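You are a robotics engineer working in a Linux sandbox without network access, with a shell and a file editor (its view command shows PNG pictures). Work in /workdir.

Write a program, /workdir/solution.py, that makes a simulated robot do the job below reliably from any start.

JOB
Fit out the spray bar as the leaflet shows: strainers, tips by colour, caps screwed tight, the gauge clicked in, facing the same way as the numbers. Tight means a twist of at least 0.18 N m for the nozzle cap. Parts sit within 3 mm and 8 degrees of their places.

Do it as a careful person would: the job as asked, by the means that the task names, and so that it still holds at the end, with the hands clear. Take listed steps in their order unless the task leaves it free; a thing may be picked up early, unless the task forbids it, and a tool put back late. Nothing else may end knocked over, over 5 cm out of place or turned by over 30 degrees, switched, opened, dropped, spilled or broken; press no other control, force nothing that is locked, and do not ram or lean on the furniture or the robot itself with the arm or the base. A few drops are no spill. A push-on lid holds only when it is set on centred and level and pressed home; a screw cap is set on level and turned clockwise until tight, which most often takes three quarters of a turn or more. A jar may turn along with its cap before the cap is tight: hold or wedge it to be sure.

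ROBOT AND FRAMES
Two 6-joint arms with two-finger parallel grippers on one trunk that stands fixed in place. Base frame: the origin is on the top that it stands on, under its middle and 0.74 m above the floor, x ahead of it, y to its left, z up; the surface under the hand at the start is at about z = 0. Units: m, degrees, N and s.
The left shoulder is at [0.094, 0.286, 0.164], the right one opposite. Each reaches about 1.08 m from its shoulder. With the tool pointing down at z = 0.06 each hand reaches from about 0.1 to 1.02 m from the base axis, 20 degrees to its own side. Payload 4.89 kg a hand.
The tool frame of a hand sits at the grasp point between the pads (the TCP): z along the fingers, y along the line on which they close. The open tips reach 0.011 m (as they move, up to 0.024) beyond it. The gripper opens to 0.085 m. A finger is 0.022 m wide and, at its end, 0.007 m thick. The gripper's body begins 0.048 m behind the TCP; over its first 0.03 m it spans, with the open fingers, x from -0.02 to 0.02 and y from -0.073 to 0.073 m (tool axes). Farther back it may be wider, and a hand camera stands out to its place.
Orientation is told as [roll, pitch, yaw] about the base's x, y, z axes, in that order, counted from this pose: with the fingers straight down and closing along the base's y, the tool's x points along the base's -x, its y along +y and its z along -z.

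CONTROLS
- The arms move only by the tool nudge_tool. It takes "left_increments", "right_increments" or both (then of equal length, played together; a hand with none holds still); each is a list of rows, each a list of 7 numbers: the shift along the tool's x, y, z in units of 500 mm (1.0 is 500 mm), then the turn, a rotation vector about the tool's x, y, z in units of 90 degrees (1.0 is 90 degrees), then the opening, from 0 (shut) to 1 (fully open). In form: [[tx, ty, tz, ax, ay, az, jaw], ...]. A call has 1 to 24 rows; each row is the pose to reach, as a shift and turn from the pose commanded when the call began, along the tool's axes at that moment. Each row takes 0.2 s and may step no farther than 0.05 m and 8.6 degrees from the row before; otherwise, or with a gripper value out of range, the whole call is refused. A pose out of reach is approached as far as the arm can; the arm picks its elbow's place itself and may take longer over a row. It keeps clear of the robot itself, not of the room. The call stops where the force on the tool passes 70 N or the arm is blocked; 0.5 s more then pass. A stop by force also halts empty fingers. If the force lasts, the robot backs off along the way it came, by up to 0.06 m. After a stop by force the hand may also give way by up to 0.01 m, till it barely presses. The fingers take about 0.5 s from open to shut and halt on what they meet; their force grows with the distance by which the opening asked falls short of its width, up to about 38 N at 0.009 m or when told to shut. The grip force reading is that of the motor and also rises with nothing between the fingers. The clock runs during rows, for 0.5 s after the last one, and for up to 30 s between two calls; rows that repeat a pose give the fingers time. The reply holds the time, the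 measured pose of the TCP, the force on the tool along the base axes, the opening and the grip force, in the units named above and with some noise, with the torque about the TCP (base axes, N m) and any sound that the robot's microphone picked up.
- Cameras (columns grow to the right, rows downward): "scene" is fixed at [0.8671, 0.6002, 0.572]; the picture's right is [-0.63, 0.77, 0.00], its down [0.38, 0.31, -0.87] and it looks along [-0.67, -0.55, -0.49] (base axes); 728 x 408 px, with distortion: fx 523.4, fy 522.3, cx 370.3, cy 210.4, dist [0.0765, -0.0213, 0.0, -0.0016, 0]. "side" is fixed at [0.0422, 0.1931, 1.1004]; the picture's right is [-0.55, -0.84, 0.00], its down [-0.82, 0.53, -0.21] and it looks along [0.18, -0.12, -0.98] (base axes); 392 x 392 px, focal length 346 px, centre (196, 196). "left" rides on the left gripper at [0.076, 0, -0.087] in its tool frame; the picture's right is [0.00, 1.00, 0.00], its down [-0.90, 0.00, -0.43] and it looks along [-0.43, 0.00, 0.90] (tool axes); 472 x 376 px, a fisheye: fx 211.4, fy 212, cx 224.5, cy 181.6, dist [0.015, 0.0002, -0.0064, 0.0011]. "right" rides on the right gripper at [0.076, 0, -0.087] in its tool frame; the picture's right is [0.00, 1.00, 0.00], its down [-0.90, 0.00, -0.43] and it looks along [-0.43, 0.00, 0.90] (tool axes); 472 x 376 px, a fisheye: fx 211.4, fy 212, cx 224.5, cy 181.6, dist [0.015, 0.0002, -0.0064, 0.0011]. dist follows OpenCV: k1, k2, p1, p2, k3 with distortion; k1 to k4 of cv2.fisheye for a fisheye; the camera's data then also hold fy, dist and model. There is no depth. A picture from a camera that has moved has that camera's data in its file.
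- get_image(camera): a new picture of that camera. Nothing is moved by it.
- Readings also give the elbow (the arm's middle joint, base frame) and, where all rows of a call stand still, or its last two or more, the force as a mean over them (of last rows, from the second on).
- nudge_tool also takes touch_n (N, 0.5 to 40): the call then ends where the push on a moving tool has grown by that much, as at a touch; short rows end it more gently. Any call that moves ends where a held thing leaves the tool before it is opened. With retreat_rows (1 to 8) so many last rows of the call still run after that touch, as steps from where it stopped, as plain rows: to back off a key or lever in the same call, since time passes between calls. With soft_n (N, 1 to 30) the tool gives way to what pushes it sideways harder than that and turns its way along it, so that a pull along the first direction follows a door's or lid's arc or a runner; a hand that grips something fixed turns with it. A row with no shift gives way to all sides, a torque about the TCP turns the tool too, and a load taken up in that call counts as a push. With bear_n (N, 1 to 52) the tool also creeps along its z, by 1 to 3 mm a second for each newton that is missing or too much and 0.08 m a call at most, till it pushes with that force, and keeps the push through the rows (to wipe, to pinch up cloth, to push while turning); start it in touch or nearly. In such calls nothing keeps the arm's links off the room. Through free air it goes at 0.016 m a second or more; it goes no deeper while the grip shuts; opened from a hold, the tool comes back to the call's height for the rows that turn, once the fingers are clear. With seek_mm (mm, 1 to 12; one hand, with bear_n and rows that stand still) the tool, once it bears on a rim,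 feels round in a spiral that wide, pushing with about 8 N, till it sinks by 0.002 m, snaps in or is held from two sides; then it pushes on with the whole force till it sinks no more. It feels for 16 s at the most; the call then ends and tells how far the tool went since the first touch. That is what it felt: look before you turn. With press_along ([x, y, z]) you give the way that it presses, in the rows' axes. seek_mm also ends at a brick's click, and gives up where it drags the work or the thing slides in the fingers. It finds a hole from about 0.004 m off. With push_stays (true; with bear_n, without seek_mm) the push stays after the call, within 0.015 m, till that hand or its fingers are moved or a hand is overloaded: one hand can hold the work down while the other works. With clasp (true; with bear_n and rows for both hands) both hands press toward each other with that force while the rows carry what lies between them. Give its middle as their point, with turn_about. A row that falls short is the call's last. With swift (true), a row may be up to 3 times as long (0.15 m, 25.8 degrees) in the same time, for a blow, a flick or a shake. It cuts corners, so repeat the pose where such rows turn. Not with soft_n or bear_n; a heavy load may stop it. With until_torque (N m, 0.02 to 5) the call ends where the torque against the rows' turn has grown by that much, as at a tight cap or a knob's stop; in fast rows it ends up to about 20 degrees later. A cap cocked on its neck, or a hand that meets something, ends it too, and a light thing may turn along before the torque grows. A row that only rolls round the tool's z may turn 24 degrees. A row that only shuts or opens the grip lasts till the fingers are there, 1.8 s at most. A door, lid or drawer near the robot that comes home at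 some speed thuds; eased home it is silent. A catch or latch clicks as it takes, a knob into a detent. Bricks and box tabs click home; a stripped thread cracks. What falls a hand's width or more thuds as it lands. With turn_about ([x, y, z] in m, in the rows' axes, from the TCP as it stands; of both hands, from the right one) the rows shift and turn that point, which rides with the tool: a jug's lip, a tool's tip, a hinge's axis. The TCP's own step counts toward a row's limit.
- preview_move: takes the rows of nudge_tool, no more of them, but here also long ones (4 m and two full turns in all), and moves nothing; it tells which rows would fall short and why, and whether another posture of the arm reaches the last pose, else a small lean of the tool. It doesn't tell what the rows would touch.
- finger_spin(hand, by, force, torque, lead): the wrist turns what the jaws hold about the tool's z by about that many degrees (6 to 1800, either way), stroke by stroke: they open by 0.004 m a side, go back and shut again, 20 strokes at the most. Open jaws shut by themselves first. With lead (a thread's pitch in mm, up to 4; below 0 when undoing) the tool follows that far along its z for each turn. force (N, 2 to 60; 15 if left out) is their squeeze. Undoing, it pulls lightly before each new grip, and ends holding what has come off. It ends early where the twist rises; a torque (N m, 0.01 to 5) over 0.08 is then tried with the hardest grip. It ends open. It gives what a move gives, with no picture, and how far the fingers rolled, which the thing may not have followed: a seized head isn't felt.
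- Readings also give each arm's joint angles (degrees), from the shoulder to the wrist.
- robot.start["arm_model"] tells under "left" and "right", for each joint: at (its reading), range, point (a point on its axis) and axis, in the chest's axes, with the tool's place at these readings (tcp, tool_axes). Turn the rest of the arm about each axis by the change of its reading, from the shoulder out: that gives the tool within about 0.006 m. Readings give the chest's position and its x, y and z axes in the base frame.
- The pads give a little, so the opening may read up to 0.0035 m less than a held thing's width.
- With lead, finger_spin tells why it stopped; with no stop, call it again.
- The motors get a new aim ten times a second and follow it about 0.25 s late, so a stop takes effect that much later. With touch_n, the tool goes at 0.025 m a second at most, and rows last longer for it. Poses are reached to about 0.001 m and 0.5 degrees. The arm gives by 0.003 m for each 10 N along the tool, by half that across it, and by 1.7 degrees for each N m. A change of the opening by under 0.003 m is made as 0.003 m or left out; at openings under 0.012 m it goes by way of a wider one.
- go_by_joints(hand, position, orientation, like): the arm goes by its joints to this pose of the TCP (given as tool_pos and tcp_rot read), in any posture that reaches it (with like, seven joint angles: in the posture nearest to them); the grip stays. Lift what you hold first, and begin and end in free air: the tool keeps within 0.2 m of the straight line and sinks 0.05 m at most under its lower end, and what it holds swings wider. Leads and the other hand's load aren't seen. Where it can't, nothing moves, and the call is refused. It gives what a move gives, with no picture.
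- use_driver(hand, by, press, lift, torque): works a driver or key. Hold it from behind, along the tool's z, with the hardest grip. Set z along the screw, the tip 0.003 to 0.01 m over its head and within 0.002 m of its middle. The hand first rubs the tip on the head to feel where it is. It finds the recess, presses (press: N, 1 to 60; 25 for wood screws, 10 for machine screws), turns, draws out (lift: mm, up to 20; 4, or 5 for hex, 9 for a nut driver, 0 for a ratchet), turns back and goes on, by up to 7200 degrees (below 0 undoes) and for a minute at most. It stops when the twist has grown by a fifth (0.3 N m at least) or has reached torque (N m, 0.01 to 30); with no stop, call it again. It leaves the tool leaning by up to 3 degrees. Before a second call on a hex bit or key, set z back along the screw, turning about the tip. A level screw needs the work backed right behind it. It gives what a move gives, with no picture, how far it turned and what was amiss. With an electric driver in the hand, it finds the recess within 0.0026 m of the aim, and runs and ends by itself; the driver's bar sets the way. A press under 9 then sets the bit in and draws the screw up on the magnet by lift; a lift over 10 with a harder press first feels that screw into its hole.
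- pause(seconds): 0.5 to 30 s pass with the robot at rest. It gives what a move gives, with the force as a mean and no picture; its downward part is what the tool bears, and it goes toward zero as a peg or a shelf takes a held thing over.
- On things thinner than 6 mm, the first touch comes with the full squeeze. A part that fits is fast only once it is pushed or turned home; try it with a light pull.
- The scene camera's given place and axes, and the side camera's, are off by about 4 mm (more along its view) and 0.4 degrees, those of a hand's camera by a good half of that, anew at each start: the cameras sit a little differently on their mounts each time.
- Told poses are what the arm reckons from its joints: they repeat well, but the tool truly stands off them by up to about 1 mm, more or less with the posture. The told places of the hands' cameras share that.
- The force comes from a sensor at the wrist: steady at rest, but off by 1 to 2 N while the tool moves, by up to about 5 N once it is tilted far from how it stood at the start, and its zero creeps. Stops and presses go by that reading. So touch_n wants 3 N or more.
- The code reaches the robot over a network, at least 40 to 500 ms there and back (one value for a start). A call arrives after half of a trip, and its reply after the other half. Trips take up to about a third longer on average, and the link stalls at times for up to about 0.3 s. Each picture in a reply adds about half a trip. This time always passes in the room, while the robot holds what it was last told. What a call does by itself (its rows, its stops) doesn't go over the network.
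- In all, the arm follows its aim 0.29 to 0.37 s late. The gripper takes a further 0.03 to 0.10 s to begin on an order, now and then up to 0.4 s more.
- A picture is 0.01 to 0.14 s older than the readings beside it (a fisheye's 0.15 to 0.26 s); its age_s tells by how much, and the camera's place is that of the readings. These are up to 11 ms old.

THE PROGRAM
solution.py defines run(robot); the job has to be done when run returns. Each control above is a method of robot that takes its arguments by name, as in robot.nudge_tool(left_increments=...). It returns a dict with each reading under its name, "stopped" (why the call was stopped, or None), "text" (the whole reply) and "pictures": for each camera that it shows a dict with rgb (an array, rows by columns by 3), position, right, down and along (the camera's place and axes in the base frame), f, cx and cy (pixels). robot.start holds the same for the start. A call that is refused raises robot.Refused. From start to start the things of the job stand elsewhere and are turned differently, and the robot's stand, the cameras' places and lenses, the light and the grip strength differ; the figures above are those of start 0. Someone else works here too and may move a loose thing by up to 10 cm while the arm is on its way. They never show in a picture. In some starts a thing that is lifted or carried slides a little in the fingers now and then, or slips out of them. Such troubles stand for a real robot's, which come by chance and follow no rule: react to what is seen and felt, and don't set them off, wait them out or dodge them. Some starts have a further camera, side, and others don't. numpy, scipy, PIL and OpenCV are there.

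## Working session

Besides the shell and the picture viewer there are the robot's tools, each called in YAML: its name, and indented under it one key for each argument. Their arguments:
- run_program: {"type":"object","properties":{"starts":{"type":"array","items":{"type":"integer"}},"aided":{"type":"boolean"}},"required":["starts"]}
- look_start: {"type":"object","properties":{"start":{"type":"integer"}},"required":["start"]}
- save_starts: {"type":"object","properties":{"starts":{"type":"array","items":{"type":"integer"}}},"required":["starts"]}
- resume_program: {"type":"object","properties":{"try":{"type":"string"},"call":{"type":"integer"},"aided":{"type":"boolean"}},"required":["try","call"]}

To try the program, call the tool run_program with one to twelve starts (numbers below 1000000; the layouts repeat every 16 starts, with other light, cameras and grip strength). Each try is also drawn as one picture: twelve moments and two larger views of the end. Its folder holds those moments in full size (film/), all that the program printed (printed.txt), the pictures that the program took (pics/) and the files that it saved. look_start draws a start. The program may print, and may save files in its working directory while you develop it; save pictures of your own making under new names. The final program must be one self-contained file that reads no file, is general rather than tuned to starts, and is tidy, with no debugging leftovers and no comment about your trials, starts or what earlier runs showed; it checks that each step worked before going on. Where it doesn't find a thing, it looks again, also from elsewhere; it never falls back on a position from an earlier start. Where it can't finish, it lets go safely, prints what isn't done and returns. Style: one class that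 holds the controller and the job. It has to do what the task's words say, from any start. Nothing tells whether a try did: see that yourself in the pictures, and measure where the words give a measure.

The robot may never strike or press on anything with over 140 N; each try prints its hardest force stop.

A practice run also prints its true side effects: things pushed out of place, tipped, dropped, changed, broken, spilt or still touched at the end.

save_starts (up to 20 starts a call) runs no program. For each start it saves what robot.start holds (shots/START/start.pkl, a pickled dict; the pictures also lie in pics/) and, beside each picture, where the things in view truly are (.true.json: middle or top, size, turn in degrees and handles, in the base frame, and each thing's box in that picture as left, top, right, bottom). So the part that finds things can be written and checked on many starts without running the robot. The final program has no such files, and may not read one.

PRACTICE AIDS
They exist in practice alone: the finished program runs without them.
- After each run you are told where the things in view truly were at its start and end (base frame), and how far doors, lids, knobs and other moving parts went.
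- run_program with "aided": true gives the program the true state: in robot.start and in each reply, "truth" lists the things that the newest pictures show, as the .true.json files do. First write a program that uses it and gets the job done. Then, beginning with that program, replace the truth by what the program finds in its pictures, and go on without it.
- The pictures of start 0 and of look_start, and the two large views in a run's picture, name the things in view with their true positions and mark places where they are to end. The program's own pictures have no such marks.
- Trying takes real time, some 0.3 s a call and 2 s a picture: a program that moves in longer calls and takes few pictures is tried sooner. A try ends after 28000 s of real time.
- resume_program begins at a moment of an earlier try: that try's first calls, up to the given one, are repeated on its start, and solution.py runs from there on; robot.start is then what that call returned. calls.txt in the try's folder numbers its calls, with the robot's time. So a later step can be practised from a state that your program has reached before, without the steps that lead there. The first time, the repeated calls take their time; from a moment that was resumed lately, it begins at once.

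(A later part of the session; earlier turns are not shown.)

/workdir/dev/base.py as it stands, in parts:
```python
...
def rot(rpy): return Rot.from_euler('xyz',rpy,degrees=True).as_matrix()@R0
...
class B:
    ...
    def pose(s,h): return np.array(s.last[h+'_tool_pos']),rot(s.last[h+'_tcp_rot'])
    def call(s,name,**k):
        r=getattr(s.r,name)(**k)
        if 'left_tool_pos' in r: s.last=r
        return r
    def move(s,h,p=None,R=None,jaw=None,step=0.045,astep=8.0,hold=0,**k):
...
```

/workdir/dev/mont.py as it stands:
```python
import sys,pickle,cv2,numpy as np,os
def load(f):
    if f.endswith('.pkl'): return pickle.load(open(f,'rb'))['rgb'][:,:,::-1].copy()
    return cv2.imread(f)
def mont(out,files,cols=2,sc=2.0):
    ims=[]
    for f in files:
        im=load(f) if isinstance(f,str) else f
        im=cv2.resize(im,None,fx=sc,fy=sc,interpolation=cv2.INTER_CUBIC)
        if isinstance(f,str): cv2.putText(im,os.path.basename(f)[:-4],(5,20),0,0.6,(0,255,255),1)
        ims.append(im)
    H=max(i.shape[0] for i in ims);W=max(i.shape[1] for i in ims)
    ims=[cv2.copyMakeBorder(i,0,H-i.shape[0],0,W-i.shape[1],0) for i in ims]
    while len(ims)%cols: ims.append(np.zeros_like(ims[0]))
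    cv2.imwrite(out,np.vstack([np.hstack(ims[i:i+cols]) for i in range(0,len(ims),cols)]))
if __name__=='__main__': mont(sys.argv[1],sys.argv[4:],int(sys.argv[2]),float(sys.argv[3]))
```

run_program:
  starts: [0]
  aided: true

```text
start 0: the program ran to its end; ended at 88 s after 54 calls; force stops 0; side effects: none; picture: runs/006_start0/film.png
truly, at the start (base frame, m): nozzle strainer middle [0.185, 0.381, 0.012], turned -31.0 degrees; spray tip middle [0.345, 0.271, 0.018], turned -90.0 degrees; nozzle strainer middle [0.396, 0.356, 0.012], turned 11.0 degrees; spray tip middle [0.321, 0.422, 0.009], turned 70.0 degrees; nozzle strainer middle [0.156, 0.131, 0.012], turned 176.0 degrees; spray tip middle [0.42, 0.239, 0.012], turned 71.0 degrees; nozzle strainer middle [0.182, 0.234, 0.012], turned 30.0 degrees; spray tip middle [0.495, 0.237, 0.012], turned 176.0 degrees; nozzle cap middle [0.182, -0.168, 0.01], turned 21.0 degrees; nozzle cap middle [0.199, -0.384, 0.018], turned -96.0 degrees; nozzle cap middle [0.277, -0.344, 0.018], turned -85.0 degrees; nozzle cap middle [0.259, -0.403, 0.018], turned -74.0 degrees; pressure gauge middle [0.449, -0.082, 0.011], turned 140.0 degrees; leaflet middle [0.641, 0.008, 0.133], turned -89.0 degrees; black tip block middle [0.345, 0.295, 0.006], turned -90.0 degrees; white strainer block middle [0.255, 0.295, 0.007], turned -90.0 degrees
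truly, at the end (base frame, m): nozzle strainer middle [0.185, 0.381, 0.012], turned -31.0 degrees; spray tip middle [0.345, 0.271, 0.018], turned -90.0 degrees; nozzle strainer middle [0.3, 0.085, 0.066], turned 1.0 degrees; spray tip middle [0.321, 0.422, 0.009], turned 70.0 degrees; nozzle strainer middle [0.156, 0.131, 0.012], turned 176.0 degrees; spray tip middle [0.42, 0.239, 0.012], turned 71.0 degrees; nozzle strainer middle [0.182, 0.234, 0.012], turned 30.0 degrees; spray tip middle [0.299, 0.085, 0.084], turned 133.0 degrees; nozzle cap middle [0.182, -0.168, 0.01], turned 21.0 degrees; nozzle cap middle [0.199, -0.385, 0.018], turned -96.0 degrees; nozzle cap middle [0.277, -0.344, 0.018], turned -85.0 degrees; nozzle cap middle [0.259, -0.403, 0.018], turned -74.0 degrees; pressure gauge middle [0.449, -0.082, 0.011], turned 140.0 degrees; white strainer block middle [0.255, 0.295, 0.007], turned -90.0 degrees; black tip block middle [0.345, 0.295, 0.006], turned -90.0 degrees; leaflet middle [0.641, 0.008, 0.133], turned -89.0 degrees
07, 0.4999, 0.3297]
left_tcp_rot: [0.0, 0.0, 0.0]
left_wrist_force: [-0.3, -0.6, 0.4]
left_mean force: [-0.44, -0.61, 0.25]
left_wrist_torque: [0.09, -0.05, 0.0]
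left_opening: 0.0384
left_grasp_force: 0.0
left_joint angles: [-33.8, -20.4, 0.0, 109.0, 88.7, 90.0, -33.8]
left_elbow: [-0.0591, 0.332, 0.562]
right_tool_pos: [0.3009, 0.0848, 0.1197]
right_tcp_rot: [-0.1, -0.3, 79.9]
right_wrist_force: [-0.3, -0.8, 0.2]
right_mean force: [-0.35, -0.74, 0.19]
right_wrist_torque: [0.1, -0.05, 0.0]
right_opening: 0.0
right_grasp_force: 30.4
right_joint angles: [50.6, 15.4, 0.0, 107.5, 123.1, 90.0, -29.3]
right_elbow: [0.126, -0.329, 0.574]
chest position: [0.0, 0.0001, 0.1639]
chest axes: [[1.0, 0.0, 0.0], [0.0, 1.0, 0.0], [0.0, 0.0, 1.0]]
fingers rolled: 0.0
strokes: 0
stopped: the jaws are shut, and hold nothing
spun [0.3009, 0.0848, 0.1197] [-0.1, -0.3, 79.9] F [-0.3, -0.8, 0.2] T [0.1, -0.05, 0.0] op 0.0 gf 30.4 the jaws are shut, and hold nothing
    nozzle cap [0.182, -0.168, 0.01] 0 21.0
    nozzle cap [0.199, -0.385, 0.018] 0 -96.0
    nozzle cap [0.277, -0.344, 0.018] 0 -85.0
    nozzle cap [0.259, -0.403, 0.018] 0 -74.0
clock: 84.3
left_tool_pos: [0.4207, 0.4999, 0.3297]
left_tcp_rot: [0.0, 0.0, 0.0]
left_wrist_force: [-0.4, -0.4, 0.1]
left_mean force: [-0.43, -0.62, 0.23]
left_wrist_torque: [0.07, -0.05, -0.01]
left_opening: 0.0384
left_grasp_force: 0.0
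left_joint angles: [-33.8, -20.4, 0.0, 109.0, 88.7, 90.0, -33.8]
left_elbow: [-0.0591, 0.332, 0.562]
right_tool_pos: [0.3009, 0.0848, 0.1197]
right_tcp_rot: [-0.1, -0.3, 79.9]
right_wrist_force: [-0.3, -0.7, 0.2]
right_mean force: [-0.33, -0.76, 0.22]
right_wrist_torque: [0.09, -0.06, -0.01]
right_opening: 0.0
right_grasp_force: 30.6
right_joint angles: [50.6, 15.4, 0.0, 107.5, 123.1, 90.0, -29.3]
right_elbow: [0.126, -0.329, 0.574]
chest position: [0.0, 0.0001, 0.1639]
chest axes: [[1.0, 0.0, 0.0], [0.0, 1.0, 0.0], [0.0, 0.0, 1.0]]
fingers rolled: 0.0
strokes: 0
stopped: the jaws are shut, and hold nothing
spun [0.3009, 0.0848, 0.1197] [-0.1, -0.3, 79.9] F [-0.3, -0.7, 0.2] T [0.09, -0.06, -0.01] op 0.0 gf 30.6 the jaws are shut, and hold nothing
    nozzle cap [0.182, -0.168, 0.01] 0 21.0
    nozzle cap [0.199, -0.385, 0.018] 0 -96.0
    nozzle cap [0.277, -0.344, 0.018] 0 -85.0
    nozzle cap [0.259, -0.403, 0.018] 0 -74.0
    nozzle cap [0.182, -0.168, 0.01] 0 21.0
    nozzle cap [0.199, -0.385, 0.018] 0 -96.0
    nozzle cap [0.277, -0.344, 0.018] 0 -85.0
    nozzle cap [0.259, -0.403, 0.018] 0 -74.0
```

```bash
cd /workdir; grep -v '^left_\|^right_\|^chest\|^clock' runs/006_start0/printed.txt | cut -c1-200 | head -70; python3 dev/mont.py v/a.png 4 1.0 runs/006_start0/{s_held,s_hover20,s_hover5,s_in,s_done,t_held,t_hover5,t_in,t_done,c_held,c_hover5,c_in}.pkl
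```

```text
at [0.3961, 0.3559, 0.0418] [0.0, 0.0, 0.0] F [-0.3, -0.2, 0.7] T [0.01, -0.06, 0.02] op 0.0432 gf 0.0 None
grip [0.3961, 0.3559, 0.0419] [0.0, 0.0, 0.0] F [-0.2, 0.2, 0.6] T [-0.04, -0.03, 0.02] op 0.02 gf 37.5 None
left joints allow a turn about the tool's z of: [160.0, -180.0]
lift [0.3961, 0.3561, 0.1442] [0.0, 0.0, 0.0] F [-0.2, 0.0, -0.5] T [-0.01, -0.04, -0.03] op 0.02 gf 37.9 None
    nozzle strainer [0.185, 0.381, 0.012] 0 -31.0
    nozzle strainer [0.396, 0.356, 0.114] 0 11.0
    nozzle strainer [0.156, 0.131, 0.012] 0 176.0
    nozzle strainer [0.182, 0.234, 0.012] 0 30.0
    white strainer block [0.255, 0.295, 0.007] 0 -90.0
    nozzle strainer [0.185, 0.381, 0.012] 0 -31.0
    nozzle strainer [0.299, 0.085, 0.107] 0 11.0
    nozzle strainer [0.156, 0.131, 0.012] 0 176.0
    nozzle strainer [0.182, 0.234, 0.012] 0 30.0
    white strainer block [0.255, 0.295, 0.007] 0 -90.0
ins [0.3004, 0.0847, 0.098] [0.0, 0.0, 0.0] F [-0.4, 0.2, 1.5] T [-0.03, -0.07, 0.01] op 0.02 gf 38.1 stopped in row 1 (left hand): the force on the tool changed by as much as was asked; the commanded
left joints allow a turn about the tool's z of: [210.0, -140.0]
stopped in row 1 (left hand): the force on the tool changed by as much as was asked; the commanded pose now lies on the row's line, as far along as the tool got
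    nozzle strainer [0.185, 0.381, 0.012] 0 -31.0
    nozzle strainer [0.3, 0.085, 0.068] 0 11.0
    nozzle strainer [0.156, 0.131, 0.012] 0 176.0
    nozzle strainer [0.182, 0.234, 0.012] 0 30.0
    white strainer block [0.255, 0.295, 0.007] 0 -90.0
    nozzle strainer [0.185, 0.381, 0.012] 0 -31.0
    nozzle strainer [0.3, 0.085, 0.066] 0 14.0
    nozzle strainer [0.156, 0.131, 0.012] 0 176.0
    nozzle strainer [0.182, 0.234, 0.012] 0 30.0
    white strainer block [0.255, 0.295, 0.007] 0 -90.0
at [0.4949, 0.2367, 0.0365] [0.0, 0.0, 0.0] F [-0.2, 0.4, 0.1] T [-0.07, -0.03, 0.0] op 0.0432 gf 0.0 None
grip [0.4949, 0.2367, 0.0367] [0.0, 0.0, 0.0] F [-0.3, -0.1, 0.9] T [0.01, -0.05, -0.01] op 0.0131 gf 37.4 None
lift [0.4948, 0.2369, 0.1437] [0.0, 0.0, 0.0] F [-0.2, 0.0, -0.3] T [-0.01, -0.02, -0.02] op 0.0131 gf 38.1 None
    spray tip [0.345, 0.271, 0.018] 0 -90.0
    spray tip [0.321, 0.422, 0.009] 108 70.0
    spray tip [0.42, 0.239, 0.012] 0 71.0
    spray tip [0.495, 0.237, 0.119] 1 176.0
    black tip block [0.345, 0.295, 0.006] 0 -90.0
    spray tip [0.345, 0.271, 0.018] 0 -90.0
    spray tip [0.321, 0.422, 0.009] 108 70.0
    spray tip [0.42, 0.239, 0.012] 0 71.0
    spray tip [0.3, 0.085, 0.109] 1 176.0
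    black tip block [0.345, 0.295, 0.006] 0 -90.0
ins [0.3005, 0.0844, 0.1084] [0.0, 0.0, 0.0] F [-0.2, -0.2, 1.1] T [-0.01, -0.08, 0.0] op 0.0131 gf 37.8 stopped in row 1 (left hand): the force on the tool changed by as much as was asked; the comman
left joints allow a turn about the tool's z of: [210.0, -140.0]
stopped in row 1 (left hand): the force on the tool changed by as much as was asked; the commanded pose now lies on the row's line, as far along as the tool got
    spray tip [0.345, 0.271, 0.018] 0 -90.0
    spray tip [0.321, 0.422, 0.009] 108 70.0
    spray tip [0.42, 0.239, 0.012] 0 71.0
    spray tip [0.301, 0.085, 0.084] 0 176.0
    black tip block [0.345, 0.295, 0.006] 0 -90.0
    spray tip [0.345, 0.271, 0.018] 0 -90.0
    spray tip [0.321, 0.422, 0.009] 108 70.0
    spray tip [0.42, 0.239, 0.012] 0 71.0
    spray tip [0.3, 0.085, 0.084] 0 176.0
    black tip block [0.345, 0.295, 0.006] 0 -90.0
at [0.2768, -0.3438, 0.0507] [0.0, 0.0, 0.0] F [-0.1, -1.0, -0.2] T [0.14, -0.03, 0.01] op 0.0552 gf 0.0 None
grip [0.2769, -0.3438, 0.0509] [0.0, 0.0, 0.0] F [-1.1, 0.0, 3.4] T [0.0, 0.01, 0.01] op 0.0 gf 27.7 None
    nozzle cap [0.182, -0.168, 0.01] 0 21.0
    nozzle cap [0.199, -0.385, 0.018] 0 -96.0
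    nozzle cap [0.277, -0.344, 0.018] 0 -85.0
    nozzle cap [0.259, -0.403, 0.018] 0 -74.0
    nozzle cap [0.182, -0.168, 0.01] 0 21.0
    nozzle cap [0.199, -0.385, 0.018] 0 -96.0
    nozzle cap [0.277, -0.344, 0.018] 0 -85.0
    nozzle cap [0.259, -0.403, 0.018] 0 -74.0
ins [0.3001, 0.0848, 0.1198] [-0.1, -0.3, 0.0] F [0.3, -1.0, 1.3] T [0.13, 0.03, 0.0] op 0.0 gf 27.7 stopped in row 1 (right hand): the force on the tool changed by as much as was asked; the commanded
right joints allow a turn about the tool's z of: [120.0, -220.0]
stopped in row 1 (right hand): the force on the tool changed by as much as was asked; the commanded pose now lies on the row's line, as far along as the tool got
    nozzle cap [0.182, -0.168, 0.01] 0 21.0
    nozzle cap [0.199, -0.385, 0.018] 0 -96.0
    nozzle cap [0.277, -0.344, 0.018] 0 -85.0
    nozzle cap [0.259, -0.403, 0.018] 0 -74.0
```

View /workdir/v/a.png

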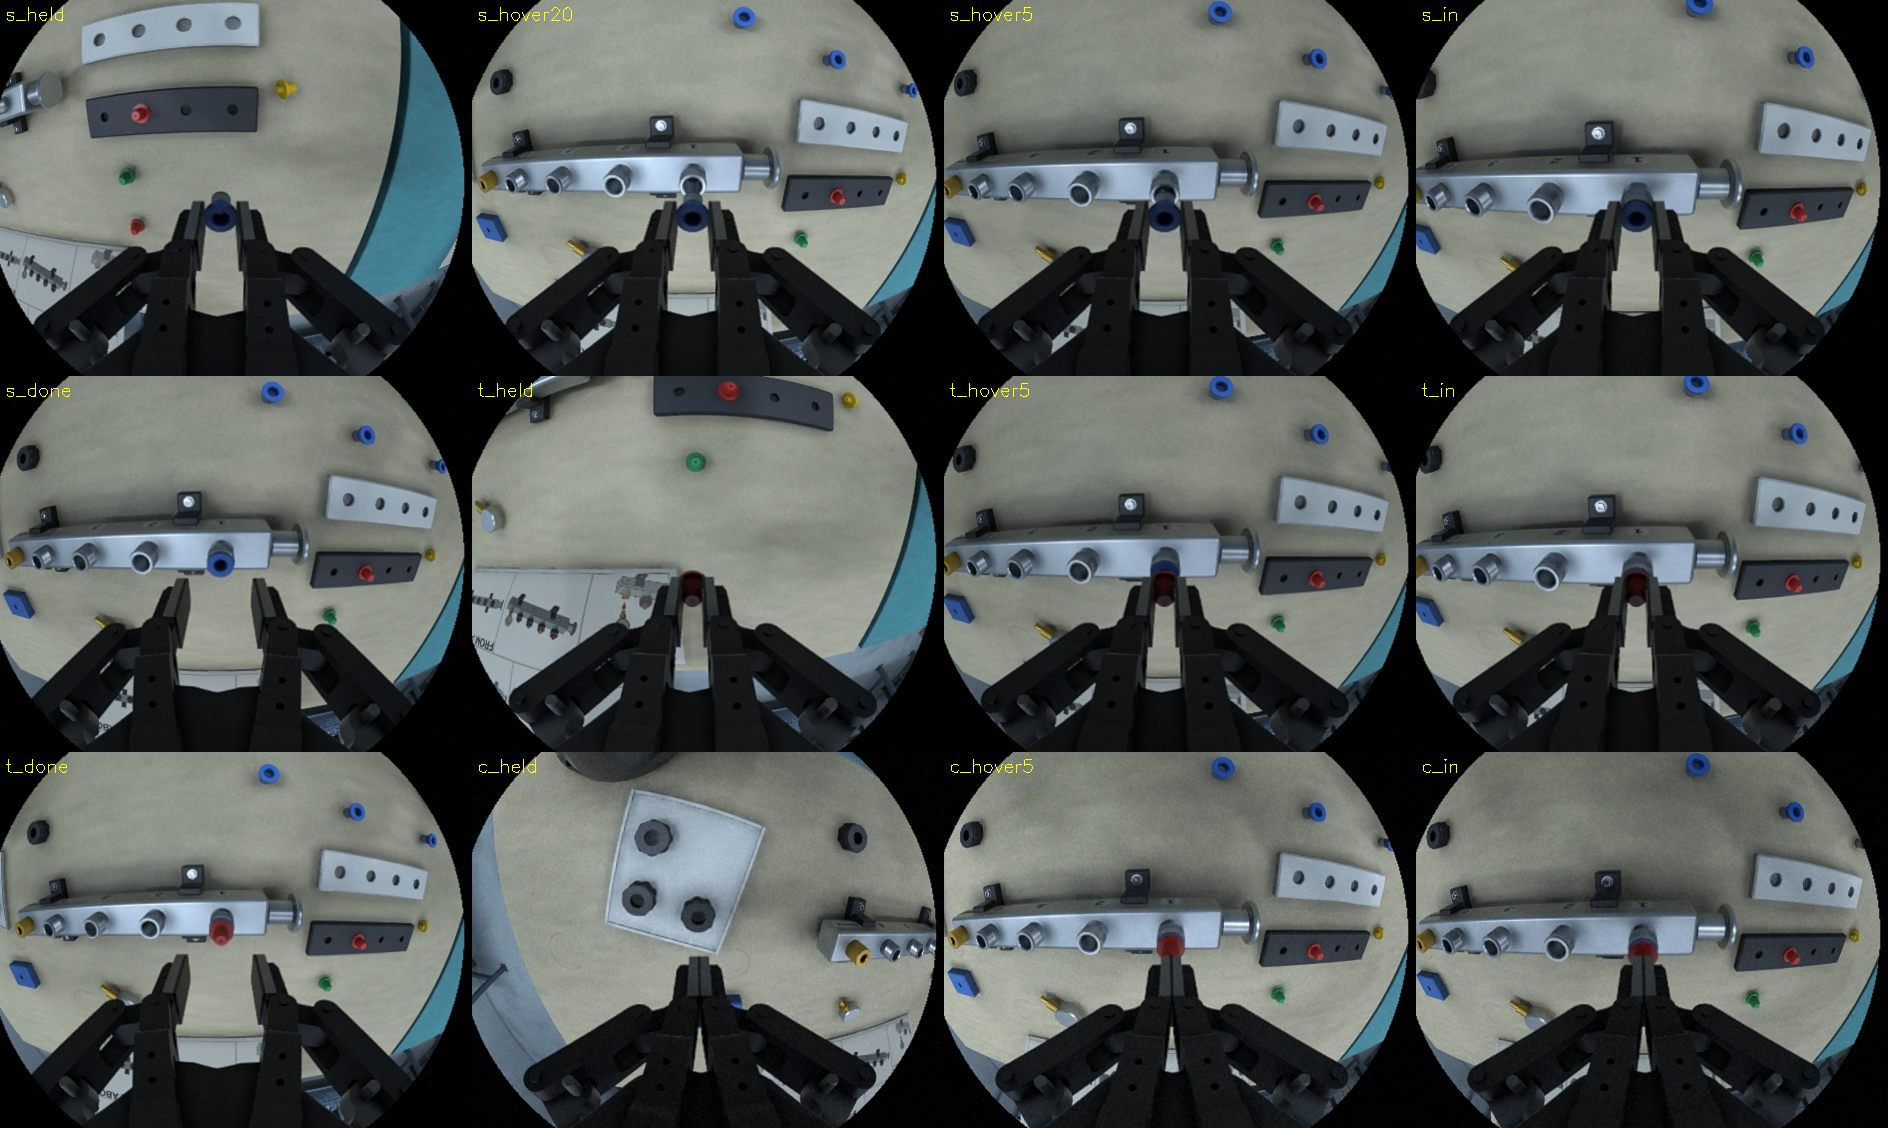

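```bash
cd /workdir; cut -c1-150 runs/006_start0/calls.txt | sed -n 28,42p
cat > dev/exp_head.py <<'EOF'
import sys
def tipz(w): return np.sqrt(0.0572**2-(w/2-0.005)**2)-0.0325
def run(robot):
    b=B(robot); L='left'; R='right'
    def rep(h,t,r=None):
        r=r or b.last
        print(t,r['clock'],r[h+'_tool_pos'],r[h+'_tcp_rot'],'F',r[h+'_wrist_force'],'T',r[h+'_wrist_torque'],'op',r[h+'_opening'],'gf',r[h+'_grasp_force'],r['stopped'])
        for l in r['text'].split('\n'):
            if not l.startswith(('left_','right_','chest','clock','stopped','left joints','right joints')): print('     >',l)
    def tr(name,r):
        for t in r.get('truth',[]) if isinstance(r.get('truth'),list) else r['truth']['things']:
            if name in t['name'] and (t['centre'][2]>0.02 or 'gauge' in name): print('   ',t['name'],t['centre'],t['tilt'],t['yaw'])
    def look(h,name,what=None):
        r=b.call('get_image',camera=h); p=r['pictures'][h]
        pickle.dump(dict(p,last={k:v for k,v in b.last.items() if k!='pictures'},truth=r.get('truth')),open(name+'.pkl','wb'))
        if what: tr(what,r)
    Rd=rot([0,0,0]); N=np.array([0.300,0.085,0.074])
EOF
cat > dev/exp2.py <<'EOF'
    C=np.array([0.182,-0.168,0.019]); g=tipz(0.034)-0.013
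    b.move(R,C+[0,0,0.2],Rd,jaw=0.65,hold=2);b.move(R,C+[0,0,0.07],hold=2); b.move(R,C+[0,0,g],hold=2); rep(R,'at')
    b.move(R,jaw=0.0); rep(R,'grip')
    b.move(R,C+[0,0,0.15],hold=2); look(R,'c_held','cap')
    b.move(R,N+[0,0,0.022+0.019+g+0.02],hold=3); look(R,'c_hover20','cap')
    b.move(R,N+[0,0,0.022+0.019+g+0.005],hold=3); look(R,'c_hover5')
    b.move(R,N+[0,0,g],touch_n=5); rep(R,'ins'); look(R,'c_in','cap')
    for i in range(3):
        r=b.call('finger_spin',hand=R,by=720,force=20,torque=0.3,lead=2); rep(R,'spun'); look(R,'c_spun%d'%i,'cap')
    b.move(R,jaw=0.7,hold=2); b.move(R,N+[0,0,0.08],hold=3); look(R,'c_done','cap')
EOF
cat dev/base.py dev/exp_head.py dev/exp2.py > solution.py
```

```text
28 38.7 s nudge_tool
29 38.9 s get_image
30 40.6 s nudge_tool
31 42.4 s nudge_tool
32 42.5 s get_image
33 43.8 s nudge_tool
34 46.6 s nudge_tool
35 49.1 s nudge_tool
36 50.3 s nudge_tool
37 51.7 s nudge_tool
38 52.8 s nudge_tool
39 53.0 s get_image
40 56.5 s nudge_tool
41 56.6 s get_image
42 58.3 s nudge_tool
```

resume_program:
  try: "006_start0"
  call: 34
  aided: true

```text
start 0: the program ran to its end; ended at 170 s after 21 calls; force stops 0; side effects: none; picture: runs/007_start0/film.png
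truly, at the start (base frame, m): nozzle strainer middle [0.185, 0.381, 0.012], turned -31.0 degrees; spray tip middle [0.345, 0.271, 0.018], turned -90.0 degrees; nozzle strainer middle [0.396, 0.356, 0.012], turned 11.0 degrees; spray tip middle [0.321, 0.422, 0.009], turned 70.0 degrees; nozzle strainer middle [0.156, 0.131, 0.012], turned 176.0 degrees; spray tip middle [0.42, 0.239, 0.012], turned 71.0 degrees; nozzle strainer middle [0.182, 0.234, 0.012], turned 30.0 degrees; spray tip middle [0.495, 0.237, 0.012], turned 176.0 degrees; nozzle cap middle [0.182, -0.168, 0.01], turned 21.0 degrees; nozzle cap middle [0.199, -0.384, 0.018], turned -96.0 degrees; nozzle cap middle [0.277, -0.344, 0.018], turned -85.0 degrees; nozzle cap middle [0.259, -0.403, 0.018], turned -74.0 degrees; pressure gauge middle [0.449, -0.082, 0.011], turned 140.0 degrees; leaflet middle [0.641, 0.008, 0.133], turned -89.0 degrees; black tip block middle [0.345, 0.295, 0.006], turned -90.0 degrees; white strainer block middle [0.255, 0.295, 0.007], turned -90.0 degrees
truly, at the end (base frame, m): nozzle strainer middle [0.185, 0.381, 0.012], turned -31.0 degrees; spray tip middle [0.345, 0.271, 0.018], turned -90.0 degrees; nozzle strainer middle [0.3, 0.085, 0.066], turned 14.0 degrees; spray tip middle [0.321, 0.422, 0.009], turned 70.0 degrees; nozzle strainer middle [0.156, 0.131, 0.012], turned 176.0 degrees; spray tip middle [0.42, 0.239, 0.012], turned 71.0 degrees; nozzle strainer middle [0.182, 0.234, 0.012], turned 30.0 degrees; spray tip middle [0.3, 0.085, 0.084], turned 176.0 degrees; nozzle cap middle [0.3, 0.085, 0.074], turned -3.0 degrees; nozzle cap middle [0.199, -0.384, 0.018], turned -96.0 degrees; nozzle cap middle [0.277, -0.344, 0.018], turned -85.0 degrees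; nozzle cap middle [0.259, -0.403, 0.018], turned -74.0 degrees; pressure gauge middle [0.449, -0.082, 0.011], turned 140.0 degrees; white strainer block middle [0.255, 0.295, 0.007], turned -90.0 degrees; black tip block middle [0.345, 0.295, 0.006], turned -90.0 degrees; leaflet middle [0.641, 0.008, 0.133], turned -89.0 degrees
at 52.9 [0.1822, -0.1679, 0.0296] [0.0, 0.0, 0.0] F [-0.1, -1.0, 0.4] T [0.13, -0.04, 0.01] op 0.0552 gf 0.0 None
grip 54.7 [0.1822, -0.1679, 0.0297] [0.0, 0.0, 0.0] F [-0.3, -0.6, 0.3] T [0.08, -0.08, 0.0] op 0.0336 gf 38.0 None
    nozzle cap [0.182, -0.168, 0.149] 0 21.0
    nozzle cap [0.301, 0.084, 0.126] 0 21.0
ins 64.2 [0.3003, 0.0849, 0.0987] [0.0, -0.1, 0.0] F [0.4, -0.9, 0.0] T [0.16, 0.0, 0.02] op 0.0336 gf 37.7 stopped in row 2 (right hand): the force on the tool changed by as much as was asked; the commanded pose now lies on the row's line, as far along as the tool got
    nozzle cap [0.3, 0.085, 0.079] 0 21.0
spun 116.3 [0.3001, 0.0851, 0.0958] [0.8, -0.7, 0.5] F [-0.6, -0.5, -0.7] T [0.06, -0.1, -0.01] op 0.0499 gf 0.1 None
     > fingers rolled: 720.0
     > strokes: 6
    nozzle cap [0.3, 0.085, 0.076] 0 17.0
spun 153.6 [0.3003, 0.0851, 0.0947] [-0.1, -1.7, 45.5] F [0.2, -0.3, -0.2] T [0.04, 0.02, 0.0] op 0.0499 gf 0.0 the twist at the wrist rose to the torque asked for
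     > fingers rolled: 353.0
     > strokes: 5
    nozzle cap [0.3, 0.085, 0.074] 0 -1.0
spun 166.1 [0.3005, 0.0852, 0.0948] [0.0, -1.8, 42.8] F [-0.1, -1.3, -0.4] T [0.18, -0.03, 0.0] op 0.0492 gf 0.1 the twist at the wrist rose to the torque asked for
     > fingers rolled: 0.0
     > strokes: 2
    nozzle cap [0.3, 0.085, 0.074] 0 -3.0
    nozzle cap [0.3, 0.085, 0.074] 0 -3.0
```

```bash
cd /workdir; python3 dev/mont.py v/a.png 3 1.3 runs/007_start0/{c_held,c_hover20,c_hover5,c_in,c_spun1,c_done}.pkl; cat runs/007_start0/calls.txt | tail -22
```

```text
34 46.6 s nudge_tool
35 49.5 s nudge_tool
36 51.3 s nudge_tool
37 52.9 s nudge_tool
38 54.7 s nudge_tool
39 56.7 s nudge_tool
40 56.9 s get_image
41 59.7 s nudge_tool
42 59.9 s get_image
43 61.6 s nudge_tool
44 61.8 s get_image
45 64.2 s nudge_tool
46 64.4 s get_image
47 116.3 s finger_spin
48 116.5 s get_image
49 153.6 s finger_spin
50 153.7 s get_image
51 166.1 s finger_spin
52 166.2 s get_image
53 167.9 s nudge_tool
54 169.7 s nudge_tool
55 169.9 s get_image
```

View /workdir/v/a.png

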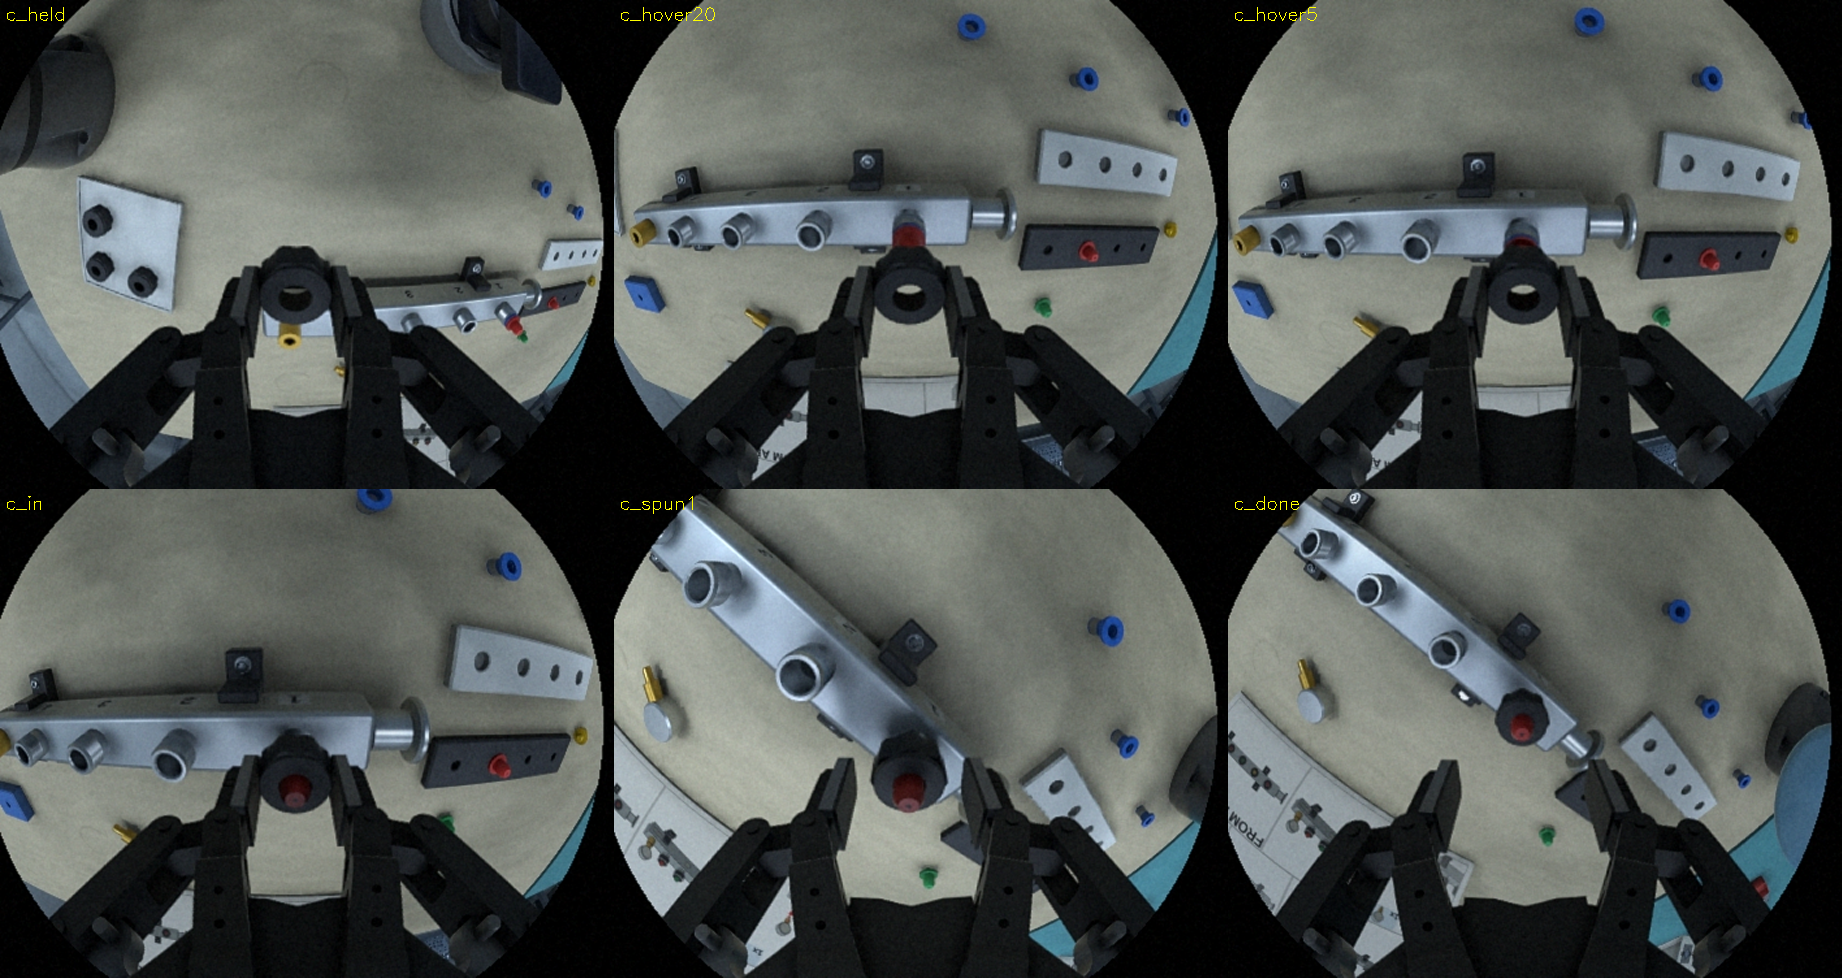

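```bash
cd /workdir; cat > dev/exp3.py <<'EOF'
    import time; t0=time.time()
    UP=np.array([0,0,1.])
    def truth(h,name):
        r=b.call('get_image',camera=h); T=r['truth'] if isinstance(r['truth'],list) else r['truth']['things']
        return [t for t in T if name in t['name']]
    b.move(R,[0.47,-0.05,0.40]); b.move(L,[0.46,0.45,0.36])
    b.move(R,[0.449,-0.082,0.10],Rd,jaw=0.7,hold=3)
    for k in range(2):
        g=truth(R,'pressure')[0]; print(g)
        a=np.radians(g['yaw']+90); sd=np.array([np.cos(a),np.sin(a),0]); c=np.array(g['centre'])-sd*0.015
        z=(sd-UP)/2**.5; x=(sd+UP)/2**.5; Rg=np.array([x,np.cross(z,x),z]).T
        P=c+UP*0.004+z*0.007-z*tipz(0.04)
        b.move(R,P-z*0.03+UP*0.02,Rg,hold=3); rep(R,'pre'); look(R,'g_pre%d'%k,'pressure')
    b.move(R,P,touch_n=6); rep(R,'at'); b.move(R,hold=2); look(R,'g_at','pressure')
    b.move(R,jaw=0.0); rep(R,'grip'); look(R,'g_grip','pressure')
    p0,R0_=b.pose(R)
    G=np.array([UP*-1,np.cross(-sd,-UP),-sd]).T   # x dial normal, z axis
    rel=G.T@R0_; relp=G.T@(p0-(c+sd*0.015))
    b.move(R,P+UP*0.15,hold=3); look(R,'g_held','pressure')
    S=np.array([0.300,-0.172,0.074]); G2=np.diag([-1.,-1,1])
    def at(h): return S+UP*(0.035+h)+G2@relp
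    b.move(R,at(0.06),G2@rel,hold=3); rep(R,'hover'); look(R,'g_hover60','pressure')
    b.move(R,at(0.02),hold=3); look(R,'g_hover20','pressure')
    b.move(R,at(0.004),hold=3); look(R,'g_hover4','pressure')
    b.move(R,at(-0.04),touch_n=5); rep(R,'touch'); look(R,'g_touch','pressure')
    for i in range(14):
        p,_=b.pose(R); r=b.move(R,p-UP*0.001,hold=2); rep(R,'push')
        if r[R+'_wrist_force'][2]>35: break
    look(R,'g_in','pressure')
    b.move(R,jaw=0.65,hold=2); rep(R,'open'); p,Rr=b.pose(R); b.move(R,p-Rr[:,2]*0.05,hold=3); look(R,'g_done','pressure')
    b.move(R,[0.35,-0.172,0.25]); b.move(R,[0.33,-0.172,0.25],Rd); b.move(R,[0.29,-0.172,0.19],hold=3); look(R,'g_top','pressure')
    b.move(R,[0.24,-0.172,0.19],hold=3); look(R,'g_front','pressure')
    print('real',time.time()-t0)
EOF
cat dev/base.py dev/exp_head.py dev/exp3.py > solution.py
```

```text
(no output)
```

run_program:
  starts: [0]
  aided: true

```text
start 0: the program ran to its end; ended at 66 s after 48 calls; force stops 0; side effects: none; picture: runs/008_start0/film.png
truly, at the start (base frame, m): nozzle strainer middle [0.185, 0.381, 0.012], turned -31.0 degrees; spray tip middle [0.345, 0.271, 0.018], turned -90.0 degrees; nozzle strainer middle [0.396, 0.356, 0.012], turned 11.0 degrees; spray tip middle [0.321, 0.422, 0.009], turned 70.0 degrees; nozzle strainer middle [0.156, 0.131, 0.012], turned 176.0 degrees; spray tip middle [0.42, 0.239, 0.012], turned 71.0 degrees; nozzle strainer middle [0.182, 0.234, 0.012], turned 30.0 degrees; spray tip middle [0.495, 0.237, 0.012], turned 176.0 degrees; nozzle cap middle [0.182, -0.168, 0.01], turned 21.0 degrees; nozzle cap middle [0.199, -0.384, 0.018], turned -96.0 degrees; nozzle cap middle [0.277, -0.344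, 0.018], turned -85.0 degrees; nozzle cap middle [0.259, -0.403, 0.018], turned -74.0 degrees; pressure gauge middle [0.449, -0.082, 0.011], turned 140.0 degrees; leaflet middle [0.641, 0.008, 0.133], turned -89.0 degrees; black tip block middle [0.345, 0.295, 0.006], turned -90.0 degrees; white strainer block middle [0.255, 0.295, 0.007], turned -90.0 degrees
truly, at the end (base frame, m): nozzle strainer middle [0.185, 0.381, 0.012], turned -31.0 degrees; spray tip middle [0.345, 0.271, 0.018], turned -90.0 degrees; nozzle strainer middle [0.396, 0.356, 0.012], turned 11.0 degrees; spray tip middle [0.321, 0.422, 0.009], turned 70.0 degrees; nozzle strainer middle [0.156, 0.131, 0.012], turned 176.0 degrees; spray tip middle [0.42, 0.239, 0.012], turned 71.0 degrees; nozzle strainer middle [0.182, 0.234, 0.012], turned 30.0 degrees; spray tip middle [0.495, 0.237, 0.012], turned 176.0 degrees; nozzle cap middle [0.182, -0.168, 0.01], turned 21.0 degrees; nozzle cap middle [0.199, -0.384, 0.018], turned -96.0 degrees; nozzle cap middle [0.277, -0.344, 0.018], turned -85.0 degrees; nozzle cap middle [0.259, -0.403, 0.018], turned -74.0 degrees; pressure gauge middle [0.3, -0.172, 0.095], turned -90.0 degrees; white kitting board middle [0.238, -0.364, 0.006], turned -107.0 degrees; blue gauge block middle [0.425, -0.32, 0.011], turned -90.0 degrees; black tip block middle [0.345, 0.295, 0.006], turned -90.0 degrees
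04 gf 37.7 None
    pressure gauge [0.3, -0.172, 0.169] 0 -90.0
    pressure gauge [0.3, -0.172, 0.128] 0 -90.0
    pressure gauge [0.3, -0.172, 0.113] 0 -90.0
touch 30.8 [0.3148, -0.1723, 0.1299] [0.1, -45.0, 179.8] F [-1.4, 1.9, -4.9] T [-0.22, -0.21, 0.14] op 0.04 gf 37.4 stopped in row 1 (right hand): the force on the tool changed by as much as was asked; the commanded pose now lies on the row's line, as far along as the tool got
    pressure gauge [0.3, -0.172, 0.104] 0 -90.0
push 32.4 [0.315, -0.1723, 0.1301] [0.1, -45.2, 179.8] F [-1.3, 1.6, 0.0] T [-0.18, -0.18, 0.11] op 0.04 gf 37.5 None
push 33.8 [0.3152, -0.1723, 0.1299] [0.1, -45.3, 179.8] F [-1.6, 1.8, 3.1] T [-0.2, -0.07, 0.14] op 0.04 gf 37.8 None
push 35.2 [0.3152, -0.172, 0.1289] [0.1, -45.4, 179.8] F [-2.2, 1.6, 3.1] T [-0.19, -0.1, 0.12] op 0.04 gf 37.5 None
push 36.6 [0.3152, -0.172, 0.1289] [0.1, -45.4, 179.8] F [-2.1, 1.8, 3.1] T [-0.21, -0.11, 0.13] op 0.04 gf 37.6 None
push 38.0 [0.3151, -0.1721, 0.1278] [0.1, -45.4, 179.8] F [-2.0, 1.5, 3.9] T [-0.19, -0.03, 0.12] op 0.04 gf 37.7 None
push 39.4 [0.3152, -0.1721, 0.1274] [0.1, -45.5, 179.8] F [-2.4, 1.3, 6.0] T [-0.18, -0.01, 0.11] op 0.04 gf 37.7 None
push 40.7 [0.3156, -0.1721, 0.1269] [0.1, -45.6, 179.8] F [-2.6, 1.2, 9.3] T [-0.15, 0.04, 0.09] op 0.04 gf 38.1 None
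push 42.1 [0.3157, -0.1721, 0.1266] [0.1, -45.7, 179.8] F [-3.0, 1.2, 10.6] T [-0.17, 0.06, 0.1] op 0.04 gf 37.8 None
push 43.5 [0.3157, -0.1723, 0.1261] [0.1, -45.8, 179.8] F [-3.4, 1.3, 13.5] T [-0.19, 0.1, 0.12] op 0.04 gf 38.0 None
push 44.9 [0.3158, -0.1723, 0.1259] [0.1, -45.9, 179.7] F [-3.7, 1.2, 14.8] T [-0.17, 0.11, 0.1] op 0.04 gf 38.0 None
push 46.2 [0.3157, -0.1717, 0.1253] [0.4, -45.8, 179.6] F [-2.5, -1.0, 17.4] T [-0.27, 0.08, 0.11] op 0.04 gf 37.7 None
push 47.6 [0.3159, -0.1722, 0.1224] [0.2, -45.8, 179.7] F [-3.3, 0.8, 11.9] T [-0.22, -0.07, 0.11] op 0.04 gf 38.2 None
     > heard: snap
push 49.0 [0.3158, -0.1724, 0.1215] [0.1, -45.8, 179.7] F [-3.5, 1.1, 12.0] T [-0.18, -0.07, 0.1] op 0.04 gf 37.6 None
push 50.4 [0.3159, -0.1724, 0.1213] [0.1, -45.8, 179.7] F [-4.0, 1.3, 14.9] T [-0.18, -0.03, 0.11] op 0.04 gf 37.9 None
    pressure gauge [0.3, -0.172, 0.095] 1 -90.0
open 52.7 [0.3158, -0.1724, 0.1213] [0.1, -45.8, 179.7] F [-2.3, 1.6, 0.6] T [-0.17, -0.26, 0.11] op 0.0557 gf 0.1 None
    pressure gauge [0.3, -0.172, 0.095] 1 -90.0
    pressure gauge [0.3, -0.172, 0.095] 1 -90.0
    pressure gauge [0.3, -0.172, 0.095] 1 -90.0
real 91.54138517379761
```

```bash
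cd /workdir; d=$(ls -d runs/*_start0 | tail -1); python3 dev/mont.py v/a.png 4 1.0 $d/{g_pre1,g_at,g_grip,g_held,g_hover60,g_hover20,g_hover4,g_touch,g_in,g_done,g_top,g_front}.pkl; cut -c1-170 $d/printed.txt | head -30
```

```text
{'name': 'pressure gauge', 'centre': [0.449, -0.082, 0.011], 'size': [0.04, 0.022, 0.07], 'yaw': 140.0, 'tilt': 90, 'foot_top_z': [0.0, 0.022]}
pre 8.9 [0.48, -0.0458, 0.0669] [-0.1, 45.0, 50.1] F [-1.8, 1.2, 2.4] T [0.06, -0.36, 0.2] op 0.06 gf 0.0 None
{'name': 'pressure gauge', 'centre': [0.449, -0.082, 0.011], 'size': [0.04, 0.022, 0.07], 'yaw': 140.0, 'tilt': 90, 'foot_top_z': [0.0, 0.022]}
pre 11.0 [0.4792, -0.0452, 0.068] [-0.1, 45.0, 50.0] F [-1.7, 0.6, 2.3] T [0.1, -0.33, 0.16] op 0.06 gf 0.0 None
at 13.9 [0.4657, -0.0623, 0.0256] [-0.1, 45.0, 50.0] F [-1.8, 0.9, 1.9] T [0.05, -0.32, 0.18] op 0.06 gf 0.2 None
grip 17.6 [0.4657, -0.0622, 0.0259] [-0.2, 45.0, 49.6] F [-1.7, 0.3, 2.0] T [0.06, -0.32, 0.15] op 0.04 gf 37.8 None
    pressure gauge [0.448, -0.082, 0.161] 90 140.0
hover 25.4 [0.3151, -0.1719, 0.1953] [0.0, -45.2, 179.8] F [-1.5, 2.1, -0.8] T [-0.23, -0.13, 0.16] op 0.04 gf 37.7 None
    pressure gauge [0.3, -0.172, 0.169] 0 -90.0
    pressure gauge [0.3, -0.172, 0.128] 0 -90.0
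    pressure gauge [0.3, -0.172, 0.113] 0 -90.0
touch 30.8 [0.3148, -0.1723, 0.1299] [0.1, -45.0, 179.8] F [-1.4, 1.9, -4.9] T [-0.22, -0.21, 0.14] op 0.04 gf 37.4 stopped in row 1 (right hand): the force on the tool c
    pressure gauge [0.3, -0.172, 0.104] 0 -90.0
push 32.4 [0.315, -0.1723, 0.1301] [0.1, -45.2, 179.8] F [-1.3, 1.6, 0.0] T [-0.18, -0.18, 0.11] op 0.04 gf 37.5 None
push 33.8 [0.3152, -0.1723, 0.1299] [0.1, -45.3, 179.8] F [-1.6, 1.8, 3.1] T [-0.2, -0.07, 0.14] op 0.04 gf 37.8 None
push 35.2 [0.3152, -0.172, 0.1289] [0.1, -45.4, 179.8] F [-2.2, 1.6, 3.1] T [-0.19, -0.1, 0.12] op 0.04 gf 37.5 None
push 36.6 [0.3152, -0.172, 0.1289] [0.1, -45.4, 179.8] F [-2.1, 1.8, 3.1] T [-0.21, -0.11, 0.13] op 0.04 gf 37.6 None
push 38.0 [0.3151, -0.1721, 0.1278] [0.1, -45.4, 179.8] F [-2.0, 1.5, 3.9] T [-0.19, -0.03, 0.12] op 0.04 gf 37.7 None
push 39.4 [0.3152, -0.1721, 0.1274] [0.1, -45.5, 179.8] F [-2.4, 1.3, 6.0] T [-0.18, -0.01, 0.11] op 0.04 gf 37.7 None
push 40.7 [0.3156, -0.1721, 0.1269] [0.1, -45.6, 179.8] F [-2.6, 1.2, 9.3] T [-0.15, 0.04, 0.09] op 0.04 gf 38.1 None
push 42.1 [0.3157, -0.1721, 0.1266] [0.1, -45.7, 179.8] F [-3.0, 1.2, 10.6] T [-0.17, 0.06, 0.1] op 0.04 gf 37.8 None
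push 43.5 [0.3157, -0.1723, 0.1261] [0.1, -45.8, 179.8] F [-3.4, 1.3, 13.5] T [-0.19, 0.1, 0.12] op 0.04 gf 38.0 None
push 44.9 [0.3158, -0.1723, 0.1259] [0.1, -45.9, 179.7] F [-3.7, 1.2, 14.8] T [-0.17, 0.11, 0.1] op 0.04 gf 38.0 None
push 46.2 [0.3157, -0.1717, 0.1253] [0.4, -45.8, 179.6] F [-2.5, -1.0, 17.4] T [-0.27, 0.08, 0.11] op 0.04 gf 37.7 None
push 47.6 [0.3159, -0.1722, 0.1224] [0.2, -45.8, 179.7] F [-3.3, 0.8, 11.9] T [-0.22, -0.07, 0.11] op 0.04 gf 38.2 None
     > heard: snap
push 49.0 [0.3158, -0.1724, 0.1215] [0.1, -45.8, 179.7] F [-3.5, 1.1, 12.0] T [-0.18, -0.07, 0.1] op 0.04 gf 37.6 None
push 50.4 [0.3159, -0.1724, 0.1213] [0.1, -45.8, 179.7] F [-4.0, 1.3, 14.9] T [-0.18, -0.03, 0.11] op 0.04 gf 37.9 None
    pressure gauge [0.3, -0.172, 0.095] 1 -90.0
open 52.7 [0.3158, -0.1724, 0.1213] [0.1, -45.8, 179.7] F [-2.3, 1.6, 0.6] T [-0.17, -0.26, 0.11] op 0.0557 gf 0.1 None
```

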